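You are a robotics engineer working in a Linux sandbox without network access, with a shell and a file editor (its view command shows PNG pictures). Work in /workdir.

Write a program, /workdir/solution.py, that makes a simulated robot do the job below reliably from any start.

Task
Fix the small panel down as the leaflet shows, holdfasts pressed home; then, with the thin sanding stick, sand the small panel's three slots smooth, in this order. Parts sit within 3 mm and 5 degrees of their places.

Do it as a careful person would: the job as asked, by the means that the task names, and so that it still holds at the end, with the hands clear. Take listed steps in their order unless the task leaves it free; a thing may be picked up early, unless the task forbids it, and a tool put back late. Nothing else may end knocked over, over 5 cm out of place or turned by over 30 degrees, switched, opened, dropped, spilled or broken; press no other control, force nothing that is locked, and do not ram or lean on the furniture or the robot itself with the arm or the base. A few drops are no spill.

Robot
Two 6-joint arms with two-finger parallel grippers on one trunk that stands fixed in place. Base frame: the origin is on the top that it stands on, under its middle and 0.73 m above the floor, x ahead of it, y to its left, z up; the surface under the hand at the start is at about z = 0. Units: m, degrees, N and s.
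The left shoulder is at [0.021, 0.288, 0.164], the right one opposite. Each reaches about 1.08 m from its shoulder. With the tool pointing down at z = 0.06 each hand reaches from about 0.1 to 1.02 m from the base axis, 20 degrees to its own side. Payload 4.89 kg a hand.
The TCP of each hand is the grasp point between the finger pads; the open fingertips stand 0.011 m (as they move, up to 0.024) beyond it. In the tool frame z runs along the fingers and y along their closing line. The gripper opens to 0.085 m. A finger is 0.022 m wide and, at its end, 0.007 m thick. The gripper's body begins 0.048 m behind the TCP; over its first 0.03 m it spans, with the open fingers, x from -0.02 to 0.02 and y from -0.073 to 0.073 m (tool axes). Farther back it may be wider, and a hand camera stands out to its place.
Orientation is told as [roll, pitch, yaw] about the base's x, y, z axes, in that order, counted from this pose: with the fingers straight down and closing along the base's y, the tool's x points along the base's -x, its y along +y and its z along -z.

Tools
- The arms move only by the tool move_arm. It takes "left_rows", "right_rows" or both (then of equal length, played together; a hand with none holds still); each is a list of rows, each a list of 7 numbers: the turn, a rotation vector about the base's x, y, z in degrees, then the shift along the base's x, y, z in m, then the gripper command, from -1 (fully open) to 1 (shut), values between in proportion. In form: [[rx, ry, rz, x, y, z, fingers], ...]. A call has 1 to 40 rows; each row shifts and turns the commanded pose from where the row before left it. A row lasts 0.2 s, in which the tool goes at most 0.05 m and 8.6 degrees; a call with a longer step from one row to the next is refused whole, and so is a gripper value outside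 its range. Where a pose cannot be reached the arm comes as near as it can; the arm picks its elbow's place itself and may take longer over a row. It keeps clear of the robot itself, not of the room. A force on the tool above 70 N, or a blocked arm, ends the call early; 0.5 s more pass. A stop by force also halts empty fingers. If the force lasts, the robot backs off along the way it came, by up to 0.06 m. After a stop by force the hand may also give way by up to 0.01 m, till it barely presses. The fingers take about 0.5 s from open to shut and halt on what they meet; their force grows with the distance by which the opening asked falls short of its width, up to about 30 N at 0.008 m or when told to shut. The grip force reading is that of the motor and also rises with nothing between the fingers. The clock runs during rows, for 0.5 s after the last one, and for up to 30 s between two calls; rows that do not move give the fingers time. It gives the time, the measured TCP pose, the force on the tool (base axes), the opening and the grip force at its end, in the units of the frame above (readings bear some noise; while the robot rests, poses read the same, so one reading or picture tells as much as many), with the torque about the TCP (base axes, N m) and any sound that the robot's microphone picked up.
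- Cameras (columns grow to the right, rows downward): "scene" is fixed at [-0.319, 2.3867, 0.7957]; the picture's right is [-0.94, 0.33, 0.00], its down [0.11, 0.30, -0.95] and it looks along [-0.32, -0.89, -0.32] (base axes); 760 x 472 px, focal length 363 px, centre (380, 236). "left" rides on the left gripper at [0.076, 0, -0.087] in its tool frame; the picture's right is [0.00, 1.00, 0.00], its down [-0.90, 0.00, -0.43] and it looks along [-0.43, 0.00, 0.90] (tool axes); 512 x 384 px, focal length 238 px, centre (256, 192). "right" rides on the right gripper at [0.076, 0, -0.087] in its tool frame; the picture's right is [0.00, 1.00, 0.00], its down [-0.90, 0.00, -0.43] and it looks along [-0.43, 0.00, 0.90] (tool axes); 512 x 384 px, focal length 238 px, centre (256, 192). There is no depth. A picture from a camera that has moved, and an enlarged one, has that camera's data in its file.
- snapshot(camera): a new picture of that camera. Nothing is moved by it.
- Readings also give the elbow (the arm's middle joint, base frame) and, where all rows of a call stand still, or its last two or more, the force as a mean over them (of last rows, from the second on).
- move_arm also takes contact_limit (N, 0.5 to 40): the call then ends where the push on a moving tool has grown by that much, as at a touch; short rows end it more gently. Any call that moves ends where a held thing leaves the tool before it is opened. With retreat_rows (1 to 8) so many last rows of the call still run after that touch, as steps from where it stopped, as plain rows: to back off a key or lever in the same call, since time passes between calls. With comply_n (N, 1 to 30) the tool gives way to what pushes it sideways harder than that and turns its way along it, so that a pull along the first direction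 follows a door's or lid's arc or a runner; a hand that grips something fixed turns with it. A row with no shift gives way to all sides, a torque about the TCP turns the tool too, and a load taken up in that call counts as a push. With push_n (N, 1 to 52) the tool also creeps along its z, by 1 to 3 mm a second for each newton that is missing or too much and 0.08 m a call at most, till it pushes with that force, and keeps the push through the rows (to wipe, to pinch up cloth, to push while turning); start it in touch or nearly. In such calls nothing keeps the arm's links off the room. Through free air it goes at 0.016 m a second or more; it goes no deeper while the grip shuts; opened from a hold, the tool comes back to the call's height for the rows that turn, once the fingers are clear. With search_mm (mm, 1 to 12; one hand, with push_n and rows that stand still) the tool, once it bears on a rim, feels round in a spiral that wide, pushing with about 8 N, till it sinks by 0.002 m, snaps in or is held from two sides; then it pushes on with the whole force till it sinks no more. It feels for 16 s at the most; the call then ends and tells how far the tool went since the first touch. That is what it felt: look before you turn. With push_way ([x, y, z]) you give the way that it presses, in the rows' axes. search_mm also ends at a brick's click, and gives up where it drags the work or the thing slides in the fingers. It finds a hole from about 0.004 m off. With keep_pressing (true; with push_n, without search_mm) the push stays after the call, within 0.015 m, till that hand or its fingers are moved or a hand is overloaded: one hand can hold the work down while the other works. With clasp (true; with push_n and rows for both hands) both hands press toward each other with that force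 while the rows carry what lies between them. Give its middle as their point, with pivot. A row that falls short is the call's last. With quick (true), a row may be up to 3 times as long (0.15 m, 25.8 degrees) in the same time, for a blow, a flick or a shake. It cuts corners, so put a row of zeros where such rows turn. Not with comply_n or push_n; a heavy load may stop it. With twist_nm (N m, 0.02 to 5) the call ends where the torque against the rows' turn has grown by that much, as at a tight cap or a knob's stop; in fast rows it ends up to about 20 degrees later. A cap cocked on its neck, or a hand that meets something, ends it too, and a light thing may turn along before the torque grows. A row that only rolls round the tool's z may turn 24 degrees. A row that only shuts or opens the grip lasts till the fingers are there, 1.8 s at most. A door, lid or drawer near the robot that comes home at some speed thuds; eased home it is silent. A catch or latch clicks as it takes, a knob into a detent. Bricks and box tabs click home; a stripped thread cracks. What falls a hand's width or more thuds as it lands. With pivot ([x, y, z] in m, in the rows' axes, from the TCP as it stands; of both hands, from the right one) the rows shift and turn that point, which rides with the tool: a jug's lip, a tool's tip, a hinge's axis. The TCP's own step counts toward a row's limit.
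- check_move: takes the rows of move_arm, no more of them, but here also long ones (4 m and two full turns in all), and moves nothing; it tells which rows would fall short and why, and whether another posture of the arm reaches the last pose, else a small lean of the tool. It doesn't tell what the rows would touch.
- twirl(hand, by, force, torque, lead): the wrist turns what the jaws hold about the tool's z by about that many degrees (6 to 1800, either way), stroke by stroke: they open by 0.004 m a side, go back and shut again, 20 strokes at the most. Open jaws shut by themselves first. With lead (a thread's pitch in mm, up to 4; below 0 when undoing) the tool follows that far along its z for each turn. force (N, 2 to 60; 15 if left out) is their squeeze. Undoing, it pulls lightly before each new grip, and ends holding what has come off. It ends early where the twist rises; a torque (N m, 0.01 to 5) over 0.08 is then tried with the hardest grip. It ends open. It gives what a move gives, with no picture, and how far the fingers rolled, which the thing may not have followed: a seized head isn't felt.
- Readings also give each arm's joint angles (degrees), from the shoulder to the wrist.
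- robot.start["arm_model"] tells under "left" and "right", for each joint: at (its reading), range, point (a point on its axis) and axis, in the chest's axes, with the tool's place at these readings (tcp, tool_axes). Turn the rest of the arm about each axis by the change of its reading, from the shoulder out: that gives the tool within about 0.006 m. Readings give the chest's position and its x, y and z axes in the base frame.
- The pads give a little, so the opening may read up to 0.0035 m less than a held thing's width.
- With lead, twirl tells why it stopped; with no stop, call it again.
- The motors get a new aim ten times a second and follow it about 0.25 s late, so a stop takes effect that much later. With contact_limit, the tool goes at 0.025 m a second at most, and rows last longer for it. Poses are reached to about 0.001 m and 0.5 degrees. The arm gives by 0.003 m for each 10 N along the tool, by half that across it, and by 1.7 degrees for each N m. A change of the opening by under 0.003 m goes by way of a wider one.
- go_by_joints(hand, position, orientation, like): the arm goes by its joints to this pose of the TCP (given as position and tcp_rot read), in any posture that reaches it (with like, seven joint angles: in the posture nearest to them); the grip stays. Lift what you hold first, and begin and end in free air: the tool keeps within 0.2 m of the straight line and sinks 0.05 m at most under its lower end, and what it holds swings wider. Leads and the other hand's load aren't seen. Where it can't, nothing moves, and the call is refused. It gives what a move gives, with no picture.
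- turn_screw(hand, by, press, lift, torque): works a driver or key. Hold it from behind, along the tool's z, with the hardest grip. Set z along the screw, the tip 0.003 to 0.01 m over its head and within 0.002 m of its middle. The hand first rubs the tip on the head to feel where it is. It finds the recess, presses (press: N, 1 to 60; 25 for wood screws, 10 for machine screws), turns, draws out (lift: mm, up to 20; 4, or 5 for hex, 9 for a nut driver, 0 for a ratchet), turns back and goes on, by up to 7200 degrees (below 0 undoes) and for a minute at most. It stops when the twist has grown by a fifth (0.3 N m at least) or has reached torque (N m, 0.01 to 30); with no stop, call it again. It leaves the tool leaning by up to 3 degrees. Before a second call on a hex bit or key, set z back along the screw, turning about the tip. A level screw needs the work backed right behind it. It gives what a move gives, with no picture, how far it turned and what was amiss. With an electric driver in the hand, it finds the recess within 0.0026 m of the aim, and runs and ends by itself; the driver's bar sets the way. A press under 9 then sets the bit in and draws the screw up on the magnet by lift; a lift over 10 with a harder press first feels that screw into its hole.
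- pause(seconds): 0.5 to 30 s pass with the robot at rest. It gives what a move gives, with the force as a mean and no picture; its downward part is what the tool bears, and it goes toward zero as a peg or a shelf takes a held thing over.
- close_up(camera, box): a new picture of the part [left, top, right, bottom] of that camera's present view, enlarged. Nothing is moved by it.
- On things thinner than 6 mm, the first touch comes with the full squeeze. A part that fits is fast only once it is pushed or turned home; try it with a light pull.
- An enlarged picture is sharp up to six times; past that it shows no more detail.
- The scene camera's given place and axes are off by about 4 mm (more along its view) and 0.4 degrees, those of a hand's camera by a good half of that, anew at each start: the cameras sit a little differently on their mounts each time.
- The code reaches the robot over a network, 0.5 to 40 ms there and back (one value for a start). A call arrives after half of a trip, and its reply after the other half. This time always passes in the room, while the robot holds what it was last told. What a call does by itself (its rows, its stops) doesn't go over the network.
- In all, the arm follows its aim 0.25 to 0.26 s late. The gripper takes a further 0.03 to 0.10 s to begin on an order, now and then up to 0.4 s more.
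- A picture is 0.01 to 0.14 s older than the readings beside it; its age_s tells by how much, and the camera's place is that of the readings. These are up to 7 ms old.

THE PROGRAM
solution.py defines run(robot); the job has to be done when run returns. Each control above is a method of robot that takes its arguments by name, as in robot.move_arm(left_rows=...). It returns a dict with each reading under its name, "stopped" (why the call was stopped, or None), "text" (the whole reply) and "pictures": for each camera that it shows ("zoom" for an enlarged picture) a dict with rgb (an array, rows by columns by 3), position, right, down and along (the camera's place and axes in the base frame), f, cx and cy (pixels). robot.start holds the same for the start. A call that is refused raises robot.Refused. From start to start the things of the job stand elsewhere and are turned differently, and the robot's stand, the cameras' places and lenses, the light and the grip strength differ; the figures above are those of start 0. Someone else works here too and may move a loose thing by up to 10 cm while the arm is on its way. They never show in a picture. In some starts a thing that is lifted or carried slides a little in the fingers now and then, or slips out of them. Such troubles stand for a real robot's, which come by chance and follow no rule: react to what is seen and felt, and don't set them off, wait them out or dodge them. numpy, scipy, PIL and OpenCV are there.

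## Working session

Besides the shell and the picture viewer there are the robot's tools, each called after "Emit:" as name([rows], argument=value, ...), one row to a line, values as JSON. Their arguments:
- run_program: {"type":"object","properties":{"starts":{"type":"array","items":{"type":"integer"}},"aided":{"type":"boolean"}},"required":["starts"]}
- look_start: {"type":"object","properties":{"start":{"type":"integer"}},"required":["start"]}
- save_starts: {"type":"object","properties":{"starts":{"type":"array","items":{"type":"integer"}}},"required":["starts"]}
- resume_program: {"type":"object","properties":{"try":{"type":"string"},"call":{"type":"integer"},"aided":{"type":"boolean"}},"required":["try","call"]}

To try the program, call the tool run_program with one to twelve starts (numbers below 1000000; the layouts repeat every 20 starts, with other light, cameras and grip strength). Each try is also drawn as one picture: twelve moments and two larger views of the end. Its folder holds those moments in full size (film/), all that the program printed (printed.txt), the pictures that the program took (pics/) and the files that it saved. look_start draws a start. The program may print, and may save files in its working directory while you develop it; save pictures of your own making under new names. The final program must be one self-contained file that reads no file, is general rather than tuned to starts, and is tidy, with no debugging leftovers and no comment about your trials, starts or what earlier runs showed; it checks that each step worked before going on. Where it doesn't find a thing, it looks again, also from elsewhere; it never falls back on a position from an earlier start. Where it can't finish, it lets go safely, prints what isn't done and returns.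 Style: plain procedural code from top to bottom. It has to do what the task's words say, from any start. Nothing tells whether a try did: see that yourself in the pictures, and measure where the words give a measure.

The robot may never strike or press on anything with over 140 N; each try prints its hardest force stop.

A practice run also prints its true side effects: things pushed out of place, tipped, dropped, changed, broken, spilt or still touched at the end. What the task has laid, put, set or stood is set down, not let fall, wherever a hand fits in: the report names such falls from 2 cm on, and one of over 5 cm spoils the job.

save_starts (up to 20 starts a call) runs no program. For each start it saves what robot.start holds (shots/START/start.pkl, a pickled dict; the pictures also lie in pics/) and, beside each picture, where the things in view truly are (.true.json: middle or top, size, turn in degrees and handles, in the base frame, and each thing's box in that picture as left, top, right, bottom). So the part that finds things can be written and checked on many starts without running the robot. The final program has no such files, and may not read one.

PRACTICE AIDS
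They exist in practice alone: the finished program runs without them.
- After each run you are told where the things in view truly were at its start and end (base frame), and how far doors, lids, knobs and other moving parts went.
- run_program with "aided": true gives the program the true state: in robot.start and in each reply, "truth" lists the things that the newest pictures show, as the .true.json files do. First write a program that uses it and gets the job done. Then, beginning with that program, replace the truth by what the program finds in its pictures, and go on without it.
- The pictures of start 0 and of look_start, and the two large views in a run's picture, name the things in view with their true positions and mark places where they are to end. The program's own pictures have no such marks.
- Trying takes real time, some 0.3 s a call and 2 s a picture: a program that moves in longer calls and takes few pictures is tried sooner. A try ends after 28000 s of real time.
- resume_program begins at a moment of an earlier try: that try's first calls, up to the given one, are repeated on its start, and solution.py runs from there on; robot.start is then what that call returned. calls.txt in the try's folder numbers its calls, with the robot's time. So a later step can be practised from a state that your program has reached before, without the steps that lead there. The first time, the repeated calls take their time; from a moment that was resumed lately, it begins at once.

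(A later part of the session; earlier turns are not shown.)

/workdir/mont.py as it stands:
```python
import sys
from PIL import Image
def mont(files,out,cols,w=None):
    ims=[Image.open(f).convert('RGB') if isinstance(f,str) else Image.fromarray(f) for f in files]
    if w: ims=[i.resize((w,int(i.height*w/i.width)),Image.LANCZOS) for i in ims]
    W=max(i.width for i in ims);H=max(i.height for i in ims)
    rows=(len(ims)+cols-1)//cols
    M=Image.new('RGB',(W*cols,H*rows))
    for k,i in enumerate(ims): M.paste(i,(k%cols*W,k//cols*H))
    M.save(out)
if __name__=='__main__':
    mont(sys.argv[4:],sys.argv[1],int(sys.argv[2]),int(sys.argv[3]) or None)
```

Emit:
run_program(starts=[16,17,18,19,3,8,9,14,22,24,31,32], aided=true)

```text
start 16: the program ran to its end; ended at 774 s after 429 calls; force stops 0; side effects: none; picture: runs/019_start16/film.png
truly, at the start (base frame, m): bearer block middle [0.205, -0.19, 0.032], turned -82.0 degrees; bearer block middle [0.278, -0.341, 0.032], turned 18.0 degrees; small panel middle [0.333, 0.407, 0.01], turned 105.0 degrees; holdfast middle [0.448, 0.001, 0.009], turned -127.0 degrees; holdfast middle [0.515, -0.389, 0.009], turned -88.0 degrees; thin sanding stick middle [0.403, -0.171, 0.108], turned 67.0 degrees; leaflet middle [0.622, 0.075, 0.133], turned -92.0 degrees; tool stand middle [0.394, -0.246, 0.025], turned -88.0 degrees; leaflet middle [0.594, -0.775, 0.133], turned -90.0 degrees
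truly, at the end (base frame, m): bearer block middle [0.265, 0.156, 0.057], turned 90.0 degrees; bearer block middle [0.265, -0.062, 0.057], turned -90.0 degrees; small panel middle [0.266, 0.048, 0.085], turned 90.0 degrees; holdfast middle [0.344, -0.052, 0.067], turned -90.0 degrees; holdfast middle [0.344, 0.146, 0.067], turned -90.0 degrees; thin sanding stick middle [0.403, -0.171, 0.108], turned 173.0 degrees; tool stand middle [0.394, -0.247, 0.025], turned -88.0 degrees
The panel is fixed down, its slots are smooth and the stick is back in its stand.

start 17: the program ran to its end; ended at 819 s after 472 calls; force stops 0; side effects: none; picture: runs/019_start17/film.png
truly, at the start (base frame, m): bearer block middle [0.177, -0.119, 0.032], turned -87.0 degrees; small panel middle [0.349, 0.395, 0.01], turned 165.0 degrees; holdfast middle [0.5, -0.033, 0.009], turned -149.0 degrees; holdfast middle [0.639, -0.122, 0.009], turned 4.0 degrees; thin sanding stick middle [0.455, -0.163, 0.108], turned 64.0 degrees; leaflet middle [0.67, 0.195, 0.133], turned -89.0 degrees; tool stand middle [0.442, -0.238, 0.025], turned -91.0 degrees; leaflet middle [0.644, -0.725, 0.133], turned -90.0 degrees
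truly, at the end (base frame, m): bearer block middle [0.315, 0.206, 0.057], turned 90.0 degrees; bearer block middle [0.315, -0.012, 0.057], turned -90.0 degrees; small panel middle [0.316, 0.098, 0.085], turned 90.0 degrees; holdfast middle [0.394, -0.002, 0.067], turned -90.0 degrees; holdfast middle [0.394, 0.196, 0.067], turned -90.0 degrees; thin sanding stick middle [0.455, -0.163, 0.108], turned 35.0 degrees; tool stand middle [0.442, -0.238, 0.025], turned -91.0 degrees
Trying again, because the holdfast is not between the fingers.
The panel is fixed down, its slots are smooth and the stick is back in its stand.

start 18: the program ran to its end; ended at 799 s after 444 calls; force stops 0; side effects: none; picture: runs/019_start18/film.png
truly, at the start (base frame, m): bearer block middle [0.38, -0.114, 0.032], turned -90.0 degrees; bearer block middle [0.115, -0.199, 0.032], turned 35.0 degrees; small panel middle [0.343, 0.413, 0.01], turned -23.0 degrees; holdfast middle [0.323, -0.223, 0.009], turned 102.0 degrees; holdfast middle [0.568, -0.313, 0.009], turned 117.0 degrees; thin sanding stick middle [0.563, -0.122, 0.108], turned -51.0 degrees; leaflet middle [0.656, 0.241, 0.133], turned -89.0 degrees; tool stand middle [0.553, -0.197, 0.025], turned -89.0 degrees; leaflet middle [0.644, -0.725, 0.133], turned -90.0 degrees
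truly, at the end (base frame, m): bearer block middle [0.315, 0.206, 0.057], turned 90.0 degrees; bearer block middle [0.315, -0.012, 0.057], turned -90.0 degrees; small panel middle [0.316, 0.098, 0.085], turned -90.0 degrees; holdfast middle [0.394, 0.196, 0.067], turned -91.0 degrees; holdfast middle [0.394, -0.002, 0.067], turned -91.0 degrees; thin sanding stick middle [0.563, -0.121, 0.108], turned 158.0 degrees
The panel is fixed down, its slots are smooth and the stick is back in its stand.

start 19: the program ran to its end; ended at 786 s after 424 calls; force stops 0; side effects: none; picture: runs/019_start19/film.png
truly, at the start (base frame, m): bearer block middle [0.258, -0.217, 0.032], turned -103.0 degrees; bearer block middle [0.2, -0.34, 0.032], turned 63.0 degrees; small panel middle [0.314, 0.327, 0.01], turned -162.0 degrees; holdfast middle [0.521, 0.034, 0.009], turned 9.0 degrees; holdfast middle [0.375, -0.45, 0.009], turned -30.0 degrees; thin sanding stick middle [0.555, -0.229, 0.108], turned 61.0 degrees; leaflet middle [0.664, 0.037, 0.133], turned -90.0 degrees; tool stand middle [0.538, -0.303, 0.025], turned -94.0 degrees
truly, at the end (base frame, m): bearer block middle [0.315, 0.106, 0.057], turned 90.0 degrees; bearer block middle [0.315, -0.112, 0.057], turned -90.0 degrees; small panel middle [0.316, -0.002, 0.085], turned 90.0 degrees; holdfast middle [0.394, -0.102, 0.067], turned -90.0 degrees; holdfast middle [0.394, 0.096, 0.067], turned -89.0 degrees; thin sanding stick middle [0.555, -0.228, 0.108], turned 11.0 degrees; tool stand middle [0.538, -0.303, 0.025], turned -94.0 degrees
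The panel is fixed down, its slots are smooth and the stick is back in its stand.

start 3: the program ran to its end; ended at 946 s after 559 calls; force stops 0; side effects: none; picture: runs/019_start3/film.png
truly, at the start (base frame, m): bearer block middle [0.222, -0.11, 0.032], turned -84.0 degrees; bearer block middle [0.117, -0.264, 0.032], turned 104.0 degrees; small panel middle [0.296, 0.461, 0.01], turned -38.0 degrees; holdfast middle [0.531, -0.392, 0.009], turned 88.0 degrees; thin sanding stick middle [0.511, -0.108, 0.108], turned 56.0 degrees; leaflet middle [0.654, 0.162, 0.133], turned -85.0 degrees; leaflet middle [0.644, -0.725, 0.133], turned -90.0 degrees; tool stand middle [0.487, -0.18, 0.025], turned -99.0 degrees
truly, at the end (base frame, m): bearer block middle [0.315, 0.206, 0.057], turned 90.0 degrees; bearer block middle [0.315, -0.012, 0.057], turned -90.0 degrees; small panel middle [0.316, 0.098, 0.085], turned -90.0 degrees; holdfast middle [0.394, -0.002, 0.067], turned -91.0 degrees; holdfast middle [0.394, 0.196, 0.067], turned -90.0 degrees; thin sanding stick middle [0.511, -0.108, 0.108], turned -162.0 degrees
Trying again, because the right hand did not get through: stopped in row 8 (right hand): the held thing left the tool; the commanded pose is now the measured one.
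Trying again, because the holdfast is not between the fingers.
Trying again, because the fingers touched something on their way to the holdfast.
The panel is fixed down, its slots are smooth and the stick is back in its stand.

start 8: the program ran to its end; ended at 1030 s after 570 calls; force stops 0; side effects: none; picture: runs/019_start8/film.png
truly, at the start (base frame, m): bearer block middle [0.189, -0.087, 0.032], turned 35.0 degrees; small panel middle [0.293, 0.386, 0.01], turned -8.0 degrees; holdfast middle [0.577, -0.15, 0.009], turned 21.0 degrees; holdfast middle [0.4, -0.13, 0.009], turned 84.0 degrees; thin sanding stick middle [0.506, -0.178, 0.108], turned -9.0 degrees; leaflet middle [0.615, 0.236, 0.133], turned -87.0 degrees; tool stand middle [0.464, -0.241, 0.025], turned -115.0 degrees; leaflet middle [0.644, -0.725, 0.133], turned -90.0 degrees
truly, at the end (base frame, m): bearer block middle [0.315, 0.206, 0.057], turned 90.0 degrees; bearer block middle [0.315, -0.012, 0.057], turned -90.0 degrees; small panel middle [0.316, 0.098, 0.085], turned -90.0 degrees; holdfast middle [0.394, -0.002, 0.067], turned -89.0 degrees; holdfast middle [0.394, 0.196, 0.067], turned -90.0 degrees; thin sanding stick middle [0.506, -0.177, 0.108], turned -170.0 degrees; tool stand middle [0.464, -0.24, 0.025], turned -115.0 degrees
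Trying again, because the fingers touched something on their way to the holdfast.
Trying again, because the fingers touched something on their way to the holdfast.
The panel is fixed down, its slots are smooth and the stick is back in its stand.

start 9: the program ran to its end; ended at 767 s after 411 calls; force stops 0; side effects: none; picture: runs/019_start9/film.png
truly, at the start (base frame, m): bearer block middle [0.262, -0.27, 0.032], turned -88.0 degrees; bearer block middle [0.3, -0.457, 0.032], turned 114.0 degrees; small panel middle [0.261, 0.356, 0.01], turned 74.0 degrees; holdfast middle [0.576, -0.316, 0.009], turned -159.0 degrees; holdfast middle [0.464, -0.485, 0.009], turned -95.0 degrees; thin sanding stick middle [0.467, -0.233, 0.108], turned 65.0 degrees; leaflet middle [0.621, 0.034, 0.133], turned -99.0 degrees; tool stand middle [0.455, -0.308, 0.025], turned -90.0 degrees
truly, at the end (base frame, m): bearer block middle [0.315, 0.106, 0.057], turned 90.0 degrees; bearer block middle [0.315, -0.112, 0.057], turned -90.0 degrees; small panel middle [0.316, -0.002, 0.085], turned -90.0 degrees; holdfast middle [0.394, 0.096, 0.067], turned -91.0 degrees; holdfast middle [0.394, -0.1, 0.067], turned -94.0 degrees; thin sanding stick middle [0.467, -0.233, 0.108], turned -31.0 degrees; tool stand middle [0.455, -0.308, 0.025], turned -90.0 degrees
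The panel is fixed down, its slots are smooth and the stick is back in its stand.

start 14: the program ran to its end; ended at 1013 s after 563 calls; force stops 0; side effects: none; picture: runs/019_start14/film.png
truly, at the start (base frame, m): bearer block middle [0.163, -0.148, 0.032], turned 83.0 degrees; bearer block middle [0.185, -0.249, 0.032], turned 75.0 degrees; small panel middle [0.313, 0.466, 0.01], turned 173.0 degrees; holdfast middle [0.563, -0.299, 0.009], turned 157.0 degrees; holdfast middle [0.501, -0.014, 0.009], turned -15.0 degrees; thin sanding stick middle [0.457, -0.18, 0.108], turned 56.0 degrees; tool stand middle [0.434, -0.252, 0.025], turned -99.0 degrees; leaflet middle [0.661, 0.194, 0.133], turned -91.0 degrees; leaflet middle [0.644, -0.725, 0.133], turned -90.0 degrees
truly, at the end (base frame, m): bearer block middle [0.315, -0.012, 0.057], turned -90.0 degrees; bearer block middle [0.315, 0.206, 0.057], turned 90.0 degrees; small panel middle [0.316, 0.098, 0.085], turned 90.0 degrees; holdfast middle [0.394, -0.002, 0.067], turned -89.0 degrees; holdfast middle [0.394, 0.196, 0.067], turned -90.0 degrees; thin sanding stick middle [0.457, -0.18, 0.108], turned -153.0 degrees; tool stand middle [0.434, -0.252, 0.025], turned -99.0 degrees
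Trying again, because the block has slipped out of the fingers.
Trying again, because the right hand did not get through: stopped in row 11 (right hand): the held thing left the tool; the commanded pose is now the measured one.
Trying again, because the left hand did not get through: stopped in row 11 (left hand): the held thing left the tool; the commanded pose is now the measured one.
The panel is fixed down, its slots are smooth and the stick is back in its stand.

start 22: the program ran to its end; ended at 876 s after 461 calls; force stops 0; side effects: none; picture: runs/019_start22/film.png
truly, at the start (base frame, m): bearer block middle [0.267, -0.115, 0.032], turned -92.0 degrees; bearer block middle [0.142, -0.259, 0.032], turned 112.0 degrees; small panel middle [0.3, 0.469, 0.01], turned 84.0 degrees; holdfast middle [0.473, -0.366, 0.009], turned 50.0 degrees; holdfast middle [0.576, -0.288, 0.009], turned -150.0 degrees; thin sanding stick middle [0.475, -0.152, 0.108], turned -131.0 degrees; leaflet middle [0.579, 0.191, 0.133], turned -83.0 degrees; tool stand middle [0.49, -0.226, 0.025], turned -70.0 degrees; leaflet middle [0.644, -0.725, 0.133], turned -90.0 degrees
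truly, at the end (base frame, m): bearer block middle [0.315, 0.206, 0.057], turned 90.0 degrees; bearer block middle [0.315, -0.012, 0.057], turned -90.0 degrees; small panel middle [0.316, 0.098, 0.085], turned -90.0 degrees; holdfast middle [0.394, 0.196, 0.067], turned -90.0 degrees; holdfast middle [0.394, -0.002, 0.067], turned -90.0 degrees; thin sanding stick middle [0.475, -0.152, 0.108], turned -37.0 degrees
Trying again, because the fingers touched something on their way to the panel.
The panel is fixed down, its slots are smooth and the stick is back in its stand.

start 24: the program ran to its end; ended at 796 s after 445 calls; force stops 0; side effects: none; picture: runs/019_start24/film.png
truly, at the start (base frame, m): bearer block middle [0.169, -0.223, 0.032], turned 87.0 degrees; bearer block middle [0.24, -0.318, 0.032], turned -94.0 degrees; small panel middle [0.299, 0.369, 0.01], turned -12.0 degrees; holdfast middle [0.38, -0.146, 0.034], turned 10.0 degrees; holdfast middle [0.376, -0.431, 0.009], turned 5.0 degrees; thin sanding stick middle [0.556, -0.254, 0.108], turned 38.0 degrees; leaflet middle [0.65, 0.027, 0.133], turned -86.0 degrees; tool stand middle [0.511, -0.315, 0.025], turned -117.0 degrees
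truly, at the end (base frame, m): bearer block middle [0.315, -0.112, 0.057], turned -90.0 degrees; bearer block middle [0.315, 0.106, 0.057], turned 90.0 degrees; small panel middle [0.316, -0.002, 0.085], turned -90.0 degrees; holdfast middle [0.394, -0.102, 0.067], turned -89.0 degrees; holdfast middle [0.394, 0.096, 0.067], turned -91.0 degrees; thin sanding stick middle [0.555, -0.253, 0.108], turned 86.0 degrees; tool stand middle [0.511, -0.315, 0.025], turned -117.0 degrees
The panel is fixed down, its slots are smooth and the stick is back in its stand.

start 31: the program ran to its end; ended at 874 s after 485 calls; force stops 0; side effects: none; picture: runs/019_start31/film.png
truly, at the start (base frame, m): bearer block middle [0.312, -0.361, 0.032], turned -84.0 degrees; bearer block middle [0.356, -0.483, 0.032], turned -99.0 degrees; small panel middle [0.27, 0.248, 0.01], turned 173.0 degrees; holdfast middle [0.52, -0.128, 0.009], turned -38.0 degrees; holdfast middle [0.372, -0.309, 0.013], turned 95.0 degrees; thin sanding stick middle [0.517, -0.33, 0.108], turned 64.0 degrees; leaflet middle [0.675, -0.077, 0.133], turned -90.0 degrees; leaflet middle [0.644, -0.925, 0.133], turned -90.0 degrees; tool stand middle [0.504, -0.405, 0.025], turned -91.0 degrees
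truly, at the end (base frame, m): bearer block middle [0.315, 0.006, 0.057], turned 90.0 degrees; bearer block middle [0.315, -0.212, 0.057], turned -90.0 degrees; small panel middle [0.316, -0.102, 0.085], turned 90.0 degrees; holdfast middle [0.394, -0.202, 0.067], turned -90.0 degrees; holdfast middle [0.394, -0.004, 0.067], turned -91.0 degrees; thin sanding stick middle [0.516, -0.329, 0.108], turned 152.0 degrees; tool stand middle [0.503, -0.404, 0.025], turned -90.0 degrees; bobbin middle [0.437, 0.635, 0.01], turned -85.0 degrees; bobbin middle [0.348, 0.635, 0.01], turned -88.0 degrees; bobbin middle [0.259, 0.635, 0.01], turned -91.0 degrees
Trying again, because the fingers touched something on their way to the block.
The panel is fixed down, its slots are smooth and the stick is back in its stand.

start 32: the program ran to its end; ended at 849 s after 450 calls; force stops 0; side effects: none; picture: runs/019_start32/film.png
truly, at the start (base frame, m): bearer block middle [0.367, -0.322, 0.032], turned -170.0 degrees; small panel middle [0.326, 0.324, 0.01], turned -31.0 degrees; holdfast middle [0.228, -0.42, 0.009], turned -3.0 degrees; holdfast middle [0.396, -0.486, 0.009], turned -70.0 degrees; thin sanding stick middle [0.564, -0.23, 0.108], turned 52.0 degrees; leaflet middle [0.631, 0.106, 0.133], turned -86.0 degrees; tool stand middle [0.536, -0.3, 0.025], turned -103.0 degrees; leaflet middle [0.644, -0.825, 0.133], turned -90.0 degrees
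truly, at the end (base frame, m): bearer block middle [0.315, -0.112, 0.057], turned -90.0 degrees; bearer block middle [0.315, 0.106, 0.057], turned 90.0 degrees; small panel middle [0.316, -0.002, 0.085], turned -90.0 degrees; holdfast middle [0.394, -0.102, 0.067], turned -90.0 degrees; holdfast middle [0.394, 0.096, 0.067], turned -89.0 degrees; thin sanding stick middle [0.564, -0.23, 0.108], turned -162.0 degrees; tool stand middle [0.536, -0.3, 0.025], turned -103.0 degrees
The panel is fixed down, its slots are smooth and the stick is back in its stand.
```

```bash
cd /workdir; rm -rf src_old4; cp -r src src_old4; cat lv.sh tr.sh; grep -H seated runs/019_start*/dev.txt | sed 's/runs.019_//; s/dev.txt//; s/array//g' | cut -c1-150; grep -n "STEP" runs/019_start9/dev.txt
```

```text
#!/bin/bash
# lv.sh run_start from [to] [all]: log view without plain moves
f=$(ls -d /workdir/runs/$1* | head -1)/dev.txt
awk -F'[][]' -v a=$2 -v b=${3:-99999} '{if ($0 ~ /^\[[0-9]+\]/) n=$2} n>=a && n<=b' $f | if [ -z "$4" ]; then grep -v "guess\|\] travel\|confirm\|\] things" | grep -v "^.[0-9]*.  *\(left\|right\) [0-9]* {.*} .*w [0-9.]* *$"; else cat; fi | sed 's/array//g;s/np.float64//g;s/; the commanded pose[^'"'"']*//;s/the force on the tool changed by as much as was asked/contact/;s/  */ /g;s/[()]//g' | cut -c1-220
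#!/bin/bash
# tr.sh run_start [n lines before]
./lv.sh $1 0 | grep -B${2:-4} TROUBLE | cut -c1-170
start14/:[372] seated [(([-0.1391,  0.7028,  1.2117]), ([-0.001 ,  0.0003,  0.0007]))]
start14/:[442] seated [(([0.2093, 0.2024, 0.0006]), ([ 0.0002, -0.    ,  0.0004]))]
start16/:[219] seated [(([ 0.2427,  0.0097, -0.1233]), ([0.0003, 0.0003, 0.0006]))]
start16/:[302] seated [(([-0.5981,  0.4765, -0.1956]), ([-0.0005, -0.0015,  0.0006]))]
start17/:[216] seated [(([-0.2687,  0.3519, -0.0582]), ([-0.0001, -0.0003,  0.0007]))]
start17/:[345] seated [(([-0.4316,  0.0201,  0.9463]), ([ 0.0001, -0.0008,  0.0001]))]
start18/:[219] seated [(([-0.3318, -0.0797, -1.1262]), ([ 0.0003, -0.0014,  0.0005]))]
start18/:[323] seated [(([ 0.0012, -0.1737, -1.0589]), ([ 0.0007, -0.0006,  0.0005]))]
start19/:[221] seated [(([-0.5539,  0.1346,  1.0426]), ([ 0.0002, -0.0012,  0.0002]))]
start19/:[296] seated [(([-0.5329,  0.6554,  0.6515]), ([-0.0005, -0.0007,  0.0003]))]
start22/:[259] seated [(([-0.1421,  0.0332, -0.1731]), ([ 0.0003, -0.0005,  0.0008]))]
start22/:[340] seated [(([ 0.1119, -0.0623,  0.06  ]), ([0.0005, 0.0001, 0.0002]))]
start24/:[232] seated [(([-0.0692,  0.337 , -0.8788]), ([-0.0007, -0.0003,  0.0007]))]
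start24/:[311] seated [(([-0.0937,  0.2738,  1.1638]), ([-0.0007, -0.0003,  0.0005]))]
start3/:[268] seated [(([ 0.5487,  0.1594, -0.0342]), ([-0.0008,  0.0007,  0.0002]))]
start3/:[435] seated [(([2.0292, 0.0139, 0.9525]), ([-0.0007,  0.004 ,  0.0001]))]
start31/:[274] seated [(([ 0.7957, -0.1663, -0.7777]), ([0.0011, 0.0009, 0.0005]))]
start31/:[354] seated [(([-0.2016, -0.3459,  0.3165]), ([ 0.0016, -0.0007,  0.0005]))]
start32/:[219] seated [(([0.443 , 0.3758, 0.7157]), ([-0.0001,  0.0008,  0.0005]))]
start32/:[324] seated [(([-0.0455,  0.085 , -0.2408]), ([ 0.0008, -0.0006,  0.0007]))]
start8/:[240] seated [(([-0.057 ,  0.3987, -0.0765]), ([-0.0001, -0.0007,  0.0008]))]
start8/:[443] seated [(([0.5232, 0.1573, 1.1946]), ([0.0004, 0.0017, 0.0003]))]
start9/:[220] seated [(([ 0.1637, -0.0852, -0.3762]), ([0.0008, 0.0001, 0.0001]))]
start9/:[290] seated [(([ 1.6938, -0.2861, -2.7959]), ([0.0015, 0.0035, 0.0004]))]
81:[49] STEP ('set_part', ('block',))
120:[80] STEP ('set_part', ('block',))
158:[110] STEP ('set_part', ('panel',))
195:[142] STEP ('set_holdfast', ())
273:[220] STEP ('set_holdfast', ())
343:[290] STEP ('sand', ())
462:[393] STEP ('inspect', ())
477:[409] STEP None
```

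```bash
cd /workdir && ./lv.sh 019_start9 255 291 all; echo; ./lv.sh 019_start3 395 436 all | grep -v travel
```

```text
[255] travel left [ 0.412 -0.1024 0.2091] margin 0.03 rows 24 top 0.23911345656394964 ends 0.043611192284577584 0.029434494022879704
[256] left 26 {} [ 0.411 -0.1015 0.2093] F [-0.1 -0.1 -2.3] w 0.014 
[257] left 7 {} [ 0.411 -0.1023 0.1592] F [ 0.2 -1. -2.2] w 0.014 
[257] watch right 0.3, -90, 55
[258] travel right [ 0.4158 -0.2994 0.1463] margin 0.03 rows 16 top 0.38339532264161424 ends 0.10185227000999954 0.07444226023546222
[259] right 18 {} [ 0.4164 -0.299 0.1469] F [0.5 0.2 0.5] w 0.0847 
[261] in hand holdfast 0.88 [-0.51 , -0.8697, -0.0742], [ 0.0023, -0.0008, -0.001 ]
[262] left 3 {} [ 0.4112 -0.1019 0.1551] F [ 0.2 -0.4 -2.1] w 0.014 
[263] left 3 {} [ 0.4112 -0.1019 0.1555] F [ 0.4 -0.4 -1.8] w 0.014 
[264] left 3 {} [ 0.4121 -0.1029 0.1549] F [ 0.1 0.2 -2.1] w 0.014 
[265] left 3 {} [ 0.4108 -0.103 0.1554] F [-1.1 -1.2 -1.4] w 0.014 
[267] in hand holdfast 0.9 [-0.5249, -0.1439, -0.0217], [ 0.0003, -0.0008, 0.0001]
[268] left 3 {} [ 0.4122 -0.1022 0.1534] F [ 0.2 0. -2.2] w 0.014 
[269] left 3 {} [ 0.4122 -0.1024 0.153 ] F [ 0.6 0.1 -1.8] w 0.014 
[270] left 3 {} [ 0.4111 -0.1019 0.1531] F [ 0.2 0.3 -1.6] w 0.014 
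[271] left 3 {} [ 0.4112 -0.1021 0.153 ] F [ 0.1 0.3 -1.6] w 0.014 
[272] left 9 {'contact_limit': 4.0} [ 0.4106 -0.1023 0.1209] F [ 0.2 0.7 -0.8] w 0.014 
[272] lowered [ 0.1052, 0.1204, -0.2333], [-0.0012, 0.0003, -0.0042]
[273] left 4 {} [ 0.4106 -0.1023 0.1208] F [-0.6 -0.3 -0.2] w 0.0361 
[274] left 10 {} [ 0.4124 -0.1027 0.2097] F [-0.4 0.5 -0.8] w 0.0361 
[276] check holdfast 0.91 [ 1.7473, -2.0238, -2.3891], [0.0028, 0.0035, 0.0058]
[277] left 4 {} [ 0.4124 -0.1027 0.2096] F [0.1 1.1 0.8] w 0.0 
[278] left 5 {} [ 0.4135 -0.1024 0.1645] F [0.3 0.4 0. ] w 0.0 
[279] left 3 {} [ 0.4133 -0.1033 0.1645] F [ 0.5 -0.2 -0.1] w 0.0 
[280] left 6 {'contact_limit': 4.0} [ 0.4148 -0.1037 0.153 ] F [1.4 0.2 0.1] w 0.0 ['heard: snap', "stopped in row 4 left hand: contact's line, as far along as the tool got"]
[281] left 10 {'push_n': 30} [ 0.4144 -0.1034 0.1521] F [-6.1 5.4 28.8] w 0.0 
[282] left 4 {} [ 0.4146 -0.1036 0.1531] F [-0.4 0.4 0.4] w 0.0 
[283] left 4 {} [ 0.4146 -0.1036 0.1531] F [ 0.1 -0.5 1.1] w 0.0358 
[284] left 8 {'contact_limit': 6.0} [ 0.4099 -0.1013 0.127 ] F [-0.3 0.8 -0.5] w 0.0358 
[285] left 4 {} [ 0.4101 -0.1021 0.1272] F [ 0.5 -3. -0.1] w 0.0144 
[286] left 4 {'contact_limit': 6.0} [ 0.4101 -0.102 0.1272] F [ 0.7 -3.9 0.5] w 0.0142 ["stopped in row 2 left hand: contact's line, as far along as the tool got"]
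[287] left 4 {} [ 0.4102 -0.1013 0.1272] F [ 0.8 -0.1 0.5] w 0.0365 
[288] left 10 {} [ 0.4071 -0.1037 0.2172] F [-0.5 0.8 0.7] w 0.0365 
[290] check holdfast 0.92 [-0.1255, 1.6218, -0.1535], [-0.0001, -0.0003, -0.0012]
[290] seated [[ 1.6938, -0.2861, -2.7959], [0.0015, 0.0035, 0.0004]]
[290] STEP 'sand', 
[290] grasp 'stick', 'right', [-0.0048, -0.0056, -1. ], [0. , 0. , 0.158], 0.036 0.0188
[291] travel left [0.398 0.48 0.4001] margin 0.03 rows 18 top 0.40009695139143586 ends 0.056891492038428734 0.10185227000999954

[396] in hand holdfast 0.96 [ 0.7171, -1.1753, -2.6987], [-0.001 , 0.0012, -0.0009]
[398] right 20 {} [ 0.3996 -0.4795 0.4006] F [ 0.1 -0.9 0.4] w 0.0855 
[400] left 30 {} [ 0.4116 -0.0019 0.2115] F [-0.2 0.2 -1.6] w 0.0142 
[401] left 7 {} [ 0.412 -0.0016 0.1617] F [-0.2 0.5 -1.8] w 0.0142 
[401] watch right 0.3, -90, 55
[403] right 18 {} [ 0.4144 -0.198 0.1487] F [-0.3 0.4 0.3] w 0.0855 
[405] in hand holdfast 0.88 [-0.4605, -0.0775, 0.0985], [-0.0001, -0.0009, -0.0018]
[406] left 3 {} [ 0.4136 -0.0028 0.1558] F [ 0.4 -0.8 -1.5] w 0.0142 
[407] left 3 {} [ 0.4131 -0.0015 0.1556] F [-0.1 0.5 -1.7] w 0.0142 
[408] left 3 {} [ 0.4138 -0.0025 0.1559] F [-0.6 0.2 -2.4] w 0.0142 
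[410] in hand holdfast 0.9 [-0.6325, 0.0366, -0.2755], [ 0. , -0.0014, 0.0003]
[411] left 3 {} [ 0.4136 -0.0017 0.1539] F [-0.4 -0.6 -1.1] w 0.0142 
[412] left 3 {} [ 0.4135 -0.0018 0.1534] F [ 0.2 0.4 -2.9] w 0.0142 
[413] left 3 {} [ 0.4136 -0.0029 0.154 ] F [-0.4 0.2 -2.3] w 0.0142 
[414] left 3 {} [ 0.4132 -0.0019 0.1533] F [ 1.4 -0.4 -2.5] w 0.0142 
[415] left 9 {'contact_limit': 4.0} [ 0.4131 -0.0022 0.1261] F [-2.6 -1.7 -3.4] w 0.0142 ['heard: snap', "stopped in row 8 left hand: contact's line, as far along as the tool got"]
[415] lowered [ 0.1051, 0.1149, -0.2932], [-0.0007, 0.0002, 0.0005]
[416] left 4 {} [ 0.4139 -0.0018 0.1271] F [ 0.2 0.1 -0.2] w 0.036 
[417] left 10 {} [ 0.4142 -0.0009 0.216 ] F [-0.2 0.1 0. ] w 0.036 
[419] check holdfast 0.95 [ 1.2513, -0.1014, 0.7289], [ 0.0001, 0.0024, -0.0005]
[420] left 4 {} [ 0.4142 -0.0009 0.216 ] F [0.4 0.4 0.3] w 0.0 
[421] left 5 {} [ 0.4171 -0.0033 0.1644] F [ 1.1 0.1 -0.2] w 0.0 
[422] left 3 {} [ 0.4171 -0.0034 0.1628] F [0.3 0.9 0.3] w 0.0 
[423] left 3 {} [ 0.4182 -0.0032 0.1627] F [-0.6 0. -0.5] w 0.0 
[424] left 3 {} [ 0.4167 -0.0026 0.1638] F [ 0.4 -0.3 0.7] w 0.0 
[425] left 7 {'contact_limit': 4.0} [ 0.417 -0.0031 0.1525] F [-0.7 1.2 0.8] w 0.0 ["stopped in row 5 left hand: contact's line, as far along as the tool got"]
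[426] left 10 {'push_n': 30} [ 0.4171 -0.0034 0.1524] F [-6.1 5.6 29.1] w 0.0 
[427] left 4 {} [ 0.4171 -0.0033 0.1555] F [-0.4 -0.7 -0.2] w 0.0 
[428] left 4 {} [ 0.4171 -0.0033 0.1554] F [ 0.3 0.4 -0.4] w 0.0359 
[429] left 9 {'contact_limit': 6.0} [ 0.4132 -0.0031 0.1225] F [0. 0. 0.4] w 0.0359 
[430] left 4 {} [ 0.4132 -0.0027 0.1226] F [ 0. 2.1 -0.2] w 0.0139 
[431] left 4 {'contact_limit': 6.0} [ 0.4132 -0.0026 0.1226] F [0. 1. 1.] w 0.0139 ["stopped in row 2 left hand: contact's line, as far along as the tool got"]
[432] left 4 {} [ 0.4131 -0.0027 0.1225] F [-0.5 -0.8 -0.4] w 0.036 
[433] left 10 {} [ 0.4136 -0.0037 0.212 ] F [-0.1 0.4 -0.1] w 0.036 
[435] check holdfast 0.92 [ 0.6734, -0.007 , 0.5153], [-0.0001, 0.0014, 0.0001]
[435] seated [[2.0292, 0.0139, 0.9525], [-0.0007, 0.004 , 0.0001]]
[435] STEP 'sand', 
[435] grasp 'stick', 'right', [ 0.0054, 0.0159, -0.9999], [0. , 0. , 0.158], 0.036 0.0183
```

```bash
cd /workdir && for s in 17 3 8 22 31; do echo == $s; ./lv.sh 019_start$s 0 | grep -v "STEP\|watch\|way \[" | grep -B5 TROUBLE | grep "grasp\|check\|TROUBLE\|contact\|before" | cut -c1-150; done
```

```text
== 17
[216] check holdfast 2 0.98 [-0.4745, 0.1473, -0.2399], [-0.0002, -0.001 , 0. ]
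[216] grasp 'holdfast', 'right', [ 0.0002, -0.0036, -1. ], [-0.0002, 0.0215, 0.072 ], 0.034 0.017
[224] check holdfast 0.9 [-0.1097, -2.1698, 0.2262], [-0.0002, 0.0014, 0.0007]
[235] before closing 0.01
[235] TROUBLE the holdfast is not between the fingers
== 3
[81] grasp 'block', 'right', [-0.4854, -0.1197, -0.866 ], [0.04 , 0. , 0.047], 0.074 0.0061
[84] check block 0.92 [-0.0002, 0.002 , 0.0775], [0.0009, 0.0017, 0. ]
[92] before closing 0.92
[97] TROUBLE the right hand did not get through: stopped in row 8 right hand: the held thing left the tool
[268] grasp 'holdfast', 'right', [-0.009 , 0.0004, -1. ], [-0.0017, 0.0214, 0.072 ], 0.034 0.0187
[276] check holdfast 0.92 [ 4.2917, -0.9052, 0.2969], [-0.0006, 0.0011, 0.0018]
[282] right 22 {'contact_limit': 4.0} [ 0.5208 -0.4172 0.0248] F [-0.5 -1. 0.4] w 0.0335 ["stopped in row 22 right hand: contact's line, as far along 
[284] before closing 0.0
[284] TROUBLE the holdfast is not between the fingers
[313] grasp 'holdfast', 'right', [-0.0088, 0.0003, -1. ], [0.0005, 0.0215, 0.072 ], 0.034 0.0111
[319] check holdfast 0.94 [ 9.5404, -1.1784, 0.7054], [-0.0009, 0.0014, 0.0025]
[325] right 22 {'contact_limit': 4.0} [ 0.6154 -0.4455 0.0883] F [-0.2 0.3 0.7] w 0.0341 ["stopped in row 9 right hand: contact's line, as far along a
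[325] TROUBLE the fingers touched something on their way to the holdfast
== 8
[281] before closing 0.66
[284] right 12 {'contact_limit': 4.0} [ 0.6126 -0.1529 0.0268] F [-0.3 -0.4 0.9] w 0.0134 ["stopped in row 3 right hand: contact's line, as far along 
[286] grasp 'holdfast', 'right', [-0.0021, 0.0053, -1. ], [-0.0003, 0.0215, 0.072 ], 0.034 0.0175
[292] check holdfast 0.8 [ 1.6454, -12.6559, 1.0198], [ 0.0013, 0.0006, -0.0046]
[298] right 22 {'contact_limit': 4.0} [ 0.5802 -0.0899 0.028 ] F [ 0.1 -0.2 0.6] w 0.0336 ["stopped in row 19 right hand: contact's line, as far along
[298] TROUBLE the fingers touched something on their way to the holdfast
[327] grasp 'holdfast', 'right', [-0.0001, 0.0002, -1. ], [-0.0014, 0.0214, 0.072 ], 0.034 0.0164
[333] check holdfast 0.75 [ 8.4878, 0.3573, -0.927 ], [-0.0021, -0.0005, -0.0158]
[339] right 22 {'contact_limit': 4.0} [ 0.5867 -0.0914 0.0255] F [-0.2 0.1 1. ] w 0.0337 ["stopped in row 20 right hand: contact's line, as far along 
[339] TROUBLE the fingers touched something on their way to the holdfast
== 22
[110] grasp 'holdfast 2', 'right', [-0.1515, -0.0849, -0.9848], [0.0028, 0.0213, 0.072 ], 0.024 -0.0128
[110] grasp 'panel', 'left', [-0.2574, 0.027 , -0.9659], [-0.0057, 0.033 , 0.0272], 0.054 0.015
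[110] grasp 'panel', 'left', [-0.2574, 0.027 , -0.9659], [-0.0057, 0.033 , 0.0272], 0.054 0.015
[115] check panel 0.81 [ 0.0014, -0.001 , -0.0374], [ 0.0001, -0.0007, 0. ]
[121] left 20 {'contact_limit': 4.0} [0.3062 0.4344 0.0424] F [ 0.2 -0.3 1.8] w 0.0545 ["stopped in row 17 left hand: contact's line, as far along as 
[121] TROUBLE the fingers touched something on their way to the panel
== 31
[49] grasp 'holdfast 2', 'right', [ 0.0197, 0.0139, -0.9997], [0.011 , 0.0208, 0.0833], 0.034 0.0017
[49] grasp 'block 2', 'right', [-0., 0., -1.], [0. , 0. , 0.047], 0.074 0.0189
[49] grasp 'block 2', 'right', [-0., 0., -1.], [0. , 0. , 0.047], 0.074 0.0189
[54] check block 2 0.93 [-0.0004, -0.0008, -0.0029], [0.0002, 0.0017, 0. ]
[60] right 21 {'contact_limit': 4.0} [ 0.3549 -0.4824 0.0646] F [0. 0.4 2.2] w 0.0746 ["stopped in row 17 right hand: contact's line, as far along as 
[60] TROUBLE the fingers touched something on their way to the block
```

```bash
cd /workdir && cat vw.py; ./lv.sh 019_start17 216 236 all | cut -c1-150; ./lv.sh 019_start8 240 345 all | grep "check\|grasp\|way\|things\|contact\|snap" | cut -c1-260 | sed 's/.*things.*\(.holdfast., .*\)/\1/'; python3 vw.py 3 420 019_start17:224:hold 019_start17:235:hold 019_start3:276:hold 019_start3:284:hold 019_start3:319:hold 019_start8:281:hold 019_start8:292:hold 019_start8:333:hold 019_start22:115:pan
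```

```text
# vw.py cols width run:idx[:name] ... pictures with the believed outline of things (state at the following picture if '+')
from off import *
from mont import mont
import sys
ims=[];L={}
for a in sys.argv[3:]:
    run,i,*nm=a.split(':'); i=int(i); run=glob.glob('runs/'+run+'*')[0] if not glob.glob('runs/'+run) else 'runs/'+run
    if run not in L: L[run]=load(run)
    l=L[run]; init(l)
    while l[i][0] not in('snapshot','close_up'): i-=1
    p=at(l,i)[0]
    items=[(n,q) for n,q in list(S['things'].items())+[(S['load'][h][0],C.load_pose(h)) for h in C.HANDS if S['load'][h]] if nm and n.startswith(nm[0])]
    im=draw(p,items,2,mask=False); cv2.putText(im,a[4:]+'@%d'%i,(5,30),0,1,(255,255,0),2); ims.append(im)
mont(ims,'v/a.png',int(sys.argv[1]),int(sys.argv[2]))
[216] check holdfast 2 0.98 [-0.4745, 0.1473, -0.2399], [-0.0002, -0.001 , 0. ]
[216] seated [[-0.2687, 0.3519, -0.0582], [-0.0001, -0.0003, 0.0007]]
[216] STEP 'set_holdfast', 
[216] grasp 'holdfast', 'right', [ 0.0002, -0.0036, -1. ], [-0.0002, 0.0215, 0.072 ], 0.034 0.017
[217] travel left [0.398 0.48 0.4001] margin 0.03 rows 16 top 0.40009695139143586 ends 0.0361298411270824 0.10185227000999954
[218] left 18 {} [0.3976 0.4789 0.4003] F [ 0.2 1. -0.4] w 0.0851 
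[219] travel right [ 0.556 -0.118 0.1694] margin 0.03 rows 15 top 0.21177475196107434 ends 0.08476642596535021 0.023507675410170147
[220] right 17 {} [ 0.5545 -0.1166 0.1698] F [-0.1 -0.5 0.3] w 0.0853 
[222] travel right [ 0.6159 -0.1144 0.1194] margin 0.03 rows 5 top 0.1998 ends 0.019671612057330874 0.0517449811281507
[223] right 7 {} [ 0.6184 -0.1144 0.1191] F [ 0.1 -0.1 -0.1] w 0.0853 
[224] check holdfast 0.9 [-0.1097, -2.1698, 0.2262], [-0.0002, 0.0014, 0.0007]
[225] right 4 {} [ 0.6184 -0.1144 0.1191] F [-0.1 -0.7 -0.3] w 0.0338 
[226] right 3 {} [ 0.6114 -0.1141 0.1205] F [-0.2 1.1 0.3] w 0.0338 
[227] right 3 {} [ 0.6103 -0.1125 0.1192] F [0.2 0.4 0.2] w 0.0338 
[228] right 3 {} [ 0.611 -0.1127 0.1197] F [ 0.3 0.1 -0.3] w 0.0338 
[229] right 3 {} [ 0.6111 -0.1128 0.1197] F [-0.1 0.3 0.2] w 0.0338 
[230] right 22 {'contact_limit': 4.0} [ 0.6142 -0.1132 0.0237] F [ 0.3 -0.1 0.3] w 0.0338 
[231] right 3 {} [ 0.6141 -0.1132 0.0239] F [-0.2 -0.2 0.6] w 0.0338 
[232] right 3 {} [ 0.6157 -0.1135 0.0239] F [-0.5 -1.3 3. ] w 0.0344 
[233] right 3 {} [ 0.6152 -0.1136 0.0239] F [ 1.8 -1.1 1.8] w 0.034 
[234] right 3 {} [ 0.6153 -0.1134 0.0238] F [ 0.7 -2.7 5.2] w 0.034 
[235] before closing 0.01
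[235] TROUBLE the holdfast is not between the fingers
[236] left 4 {} [0.3975 0.479 0.4003] F [ 0.4 -0.6 0.3] w 0.0851 
[240] check holdfast 2 0.97 [-0.036 , 0.1294, 0.0808], [-0.0001, 0.0001, -0. ]
[240] grasp 'holdfast', 'right', [-0.1919, 0.489 , -0.8509], [ 0.0009, 0.0237, -0.0002], 0.034 -0.0128
[248] check holdfast 0.82 [ 0.6295, -5.2654, -0.2879], [ 0.0002, -0.0005, 0.0012]
[254] right 22 {'contact_limit': 4.0} [ 0.5781 -0.2154 0.0272] F [-0.4 -0.4 0.6] w 0.034 ["stopped in row 21 right hand: contact's line, as far along as the tool got"]
[260] way [0., 0., 0.], [0.035 , 0.0606, 0. ]
[261] right 17 {'contact_limit': 5.0} [ 0.5783 -0.2158 0.0286] F [-0.2 -0.1 0.8] w 0.0139 ["stopped in row 2 right hand: contact's line, as far along as the tool got"]
[262] right 12 {'contact_limit': 4.0} [ 0.5783 -0.2158 0.0286] F [0. 0.6 0.2] w 0.0139 ["stopped in row 2 right hand: contact's line, as far along as the tool got"]
[264] grasp 'holdfast', 'right', [-0.1833, 0.4709, -0.8629], [-0.0012, 0.0237, -0.0002], 0.034 -0.014
[270] check holdfast 0.77 [-0.8336, 2.0552, 0.2699], [-0.0003, -0.0016, 0.0018]
[276] right 22 {'contact_limit': 4.0} [ 0.58 -0.2136 0.0269] F [-0.7 -0.7 -0.5] w 0.0341 
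[282] way [0., 0., 0.], [0.035 , 0.0606, 0. ]
[283] right 17 {'contact_limit': 5.0} [ 0.6124 -0.1526 0.0279] F [ 0. 0.1 -0.8] w 0.0134 
[284] right 12 {'contact_limit': 4.0} [ 0.6126 -0.1529 0.0268] F [-0.3 -0.4 0.9] w 0.0134 ["stopped in row 3 right hand: contact's line, as far along as the tool got"]
[286] grasp 'holdfast', 'right', [-0.0021, 0.0053, -1. ], [-0.0003, 0.0215, 0.072 ], 0.034 0.0175
[292] check holdfast 0.8 [ 1.6454, -12.6559, 1.0198], [ 0.0013, 0.0006, -0.0046]
[298] right 22 {'contact_limit': 4.0} [ 0.5802 -0.0899 0.028 ] F [ 0.1 -0.2 0.6] w 0.0336 ["stopped in row 19 right hand: contact's line, as far along as the tool got"]
[298] TROUBLE the fingers touched something on their way to the holdfast
[301] right 20 {'contact_limit': 15.0} [ 0.5608 -0.0926 0.1156] F [1.3 0.7 1. ] w 0.0438 
[327] things ['board', [0.3353, 0.0978, 0.025 ], 0.0, 0, 'leaflet', [0.6139, 0.2371, 0. ], 3.3, 0, 'leaflet 2', [ 0.6484, -0.7248, 0. ], 0.2, 0, 'stand', [ 0.464 , -0.2403, 0. ], -115.0, 0, 'stick', [ 0.5068, -0.1769, 0.
[327] grasp 'holdfast', 'right', [-0.0001, 0.0002, -1. ], [-0.0014, 0.0214, 0.072 ], 0.034 0.0164
[333] check holdfast 0.75 [ 8.4878, 0.3573, -0.927 ], [-0.0021, -0.0005, -0.0158]
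[339] right 22 {'contact_limit': 4.0} [ 0.5867 -0.0914 0.0255] F [-0.2 0.1 1. ] w 0.0337 ["stopped in row 20 right hand: contact's line, as far along as the tool got"]
[339] TROUBLE the fingers touched something on their way to the holdfast
[342] right 21 {'contact_limit': 15.0} [ 0.5862 -0.1059 0.1144] F [ 0.4 -0.7 -0.4] w 0.0436 
```

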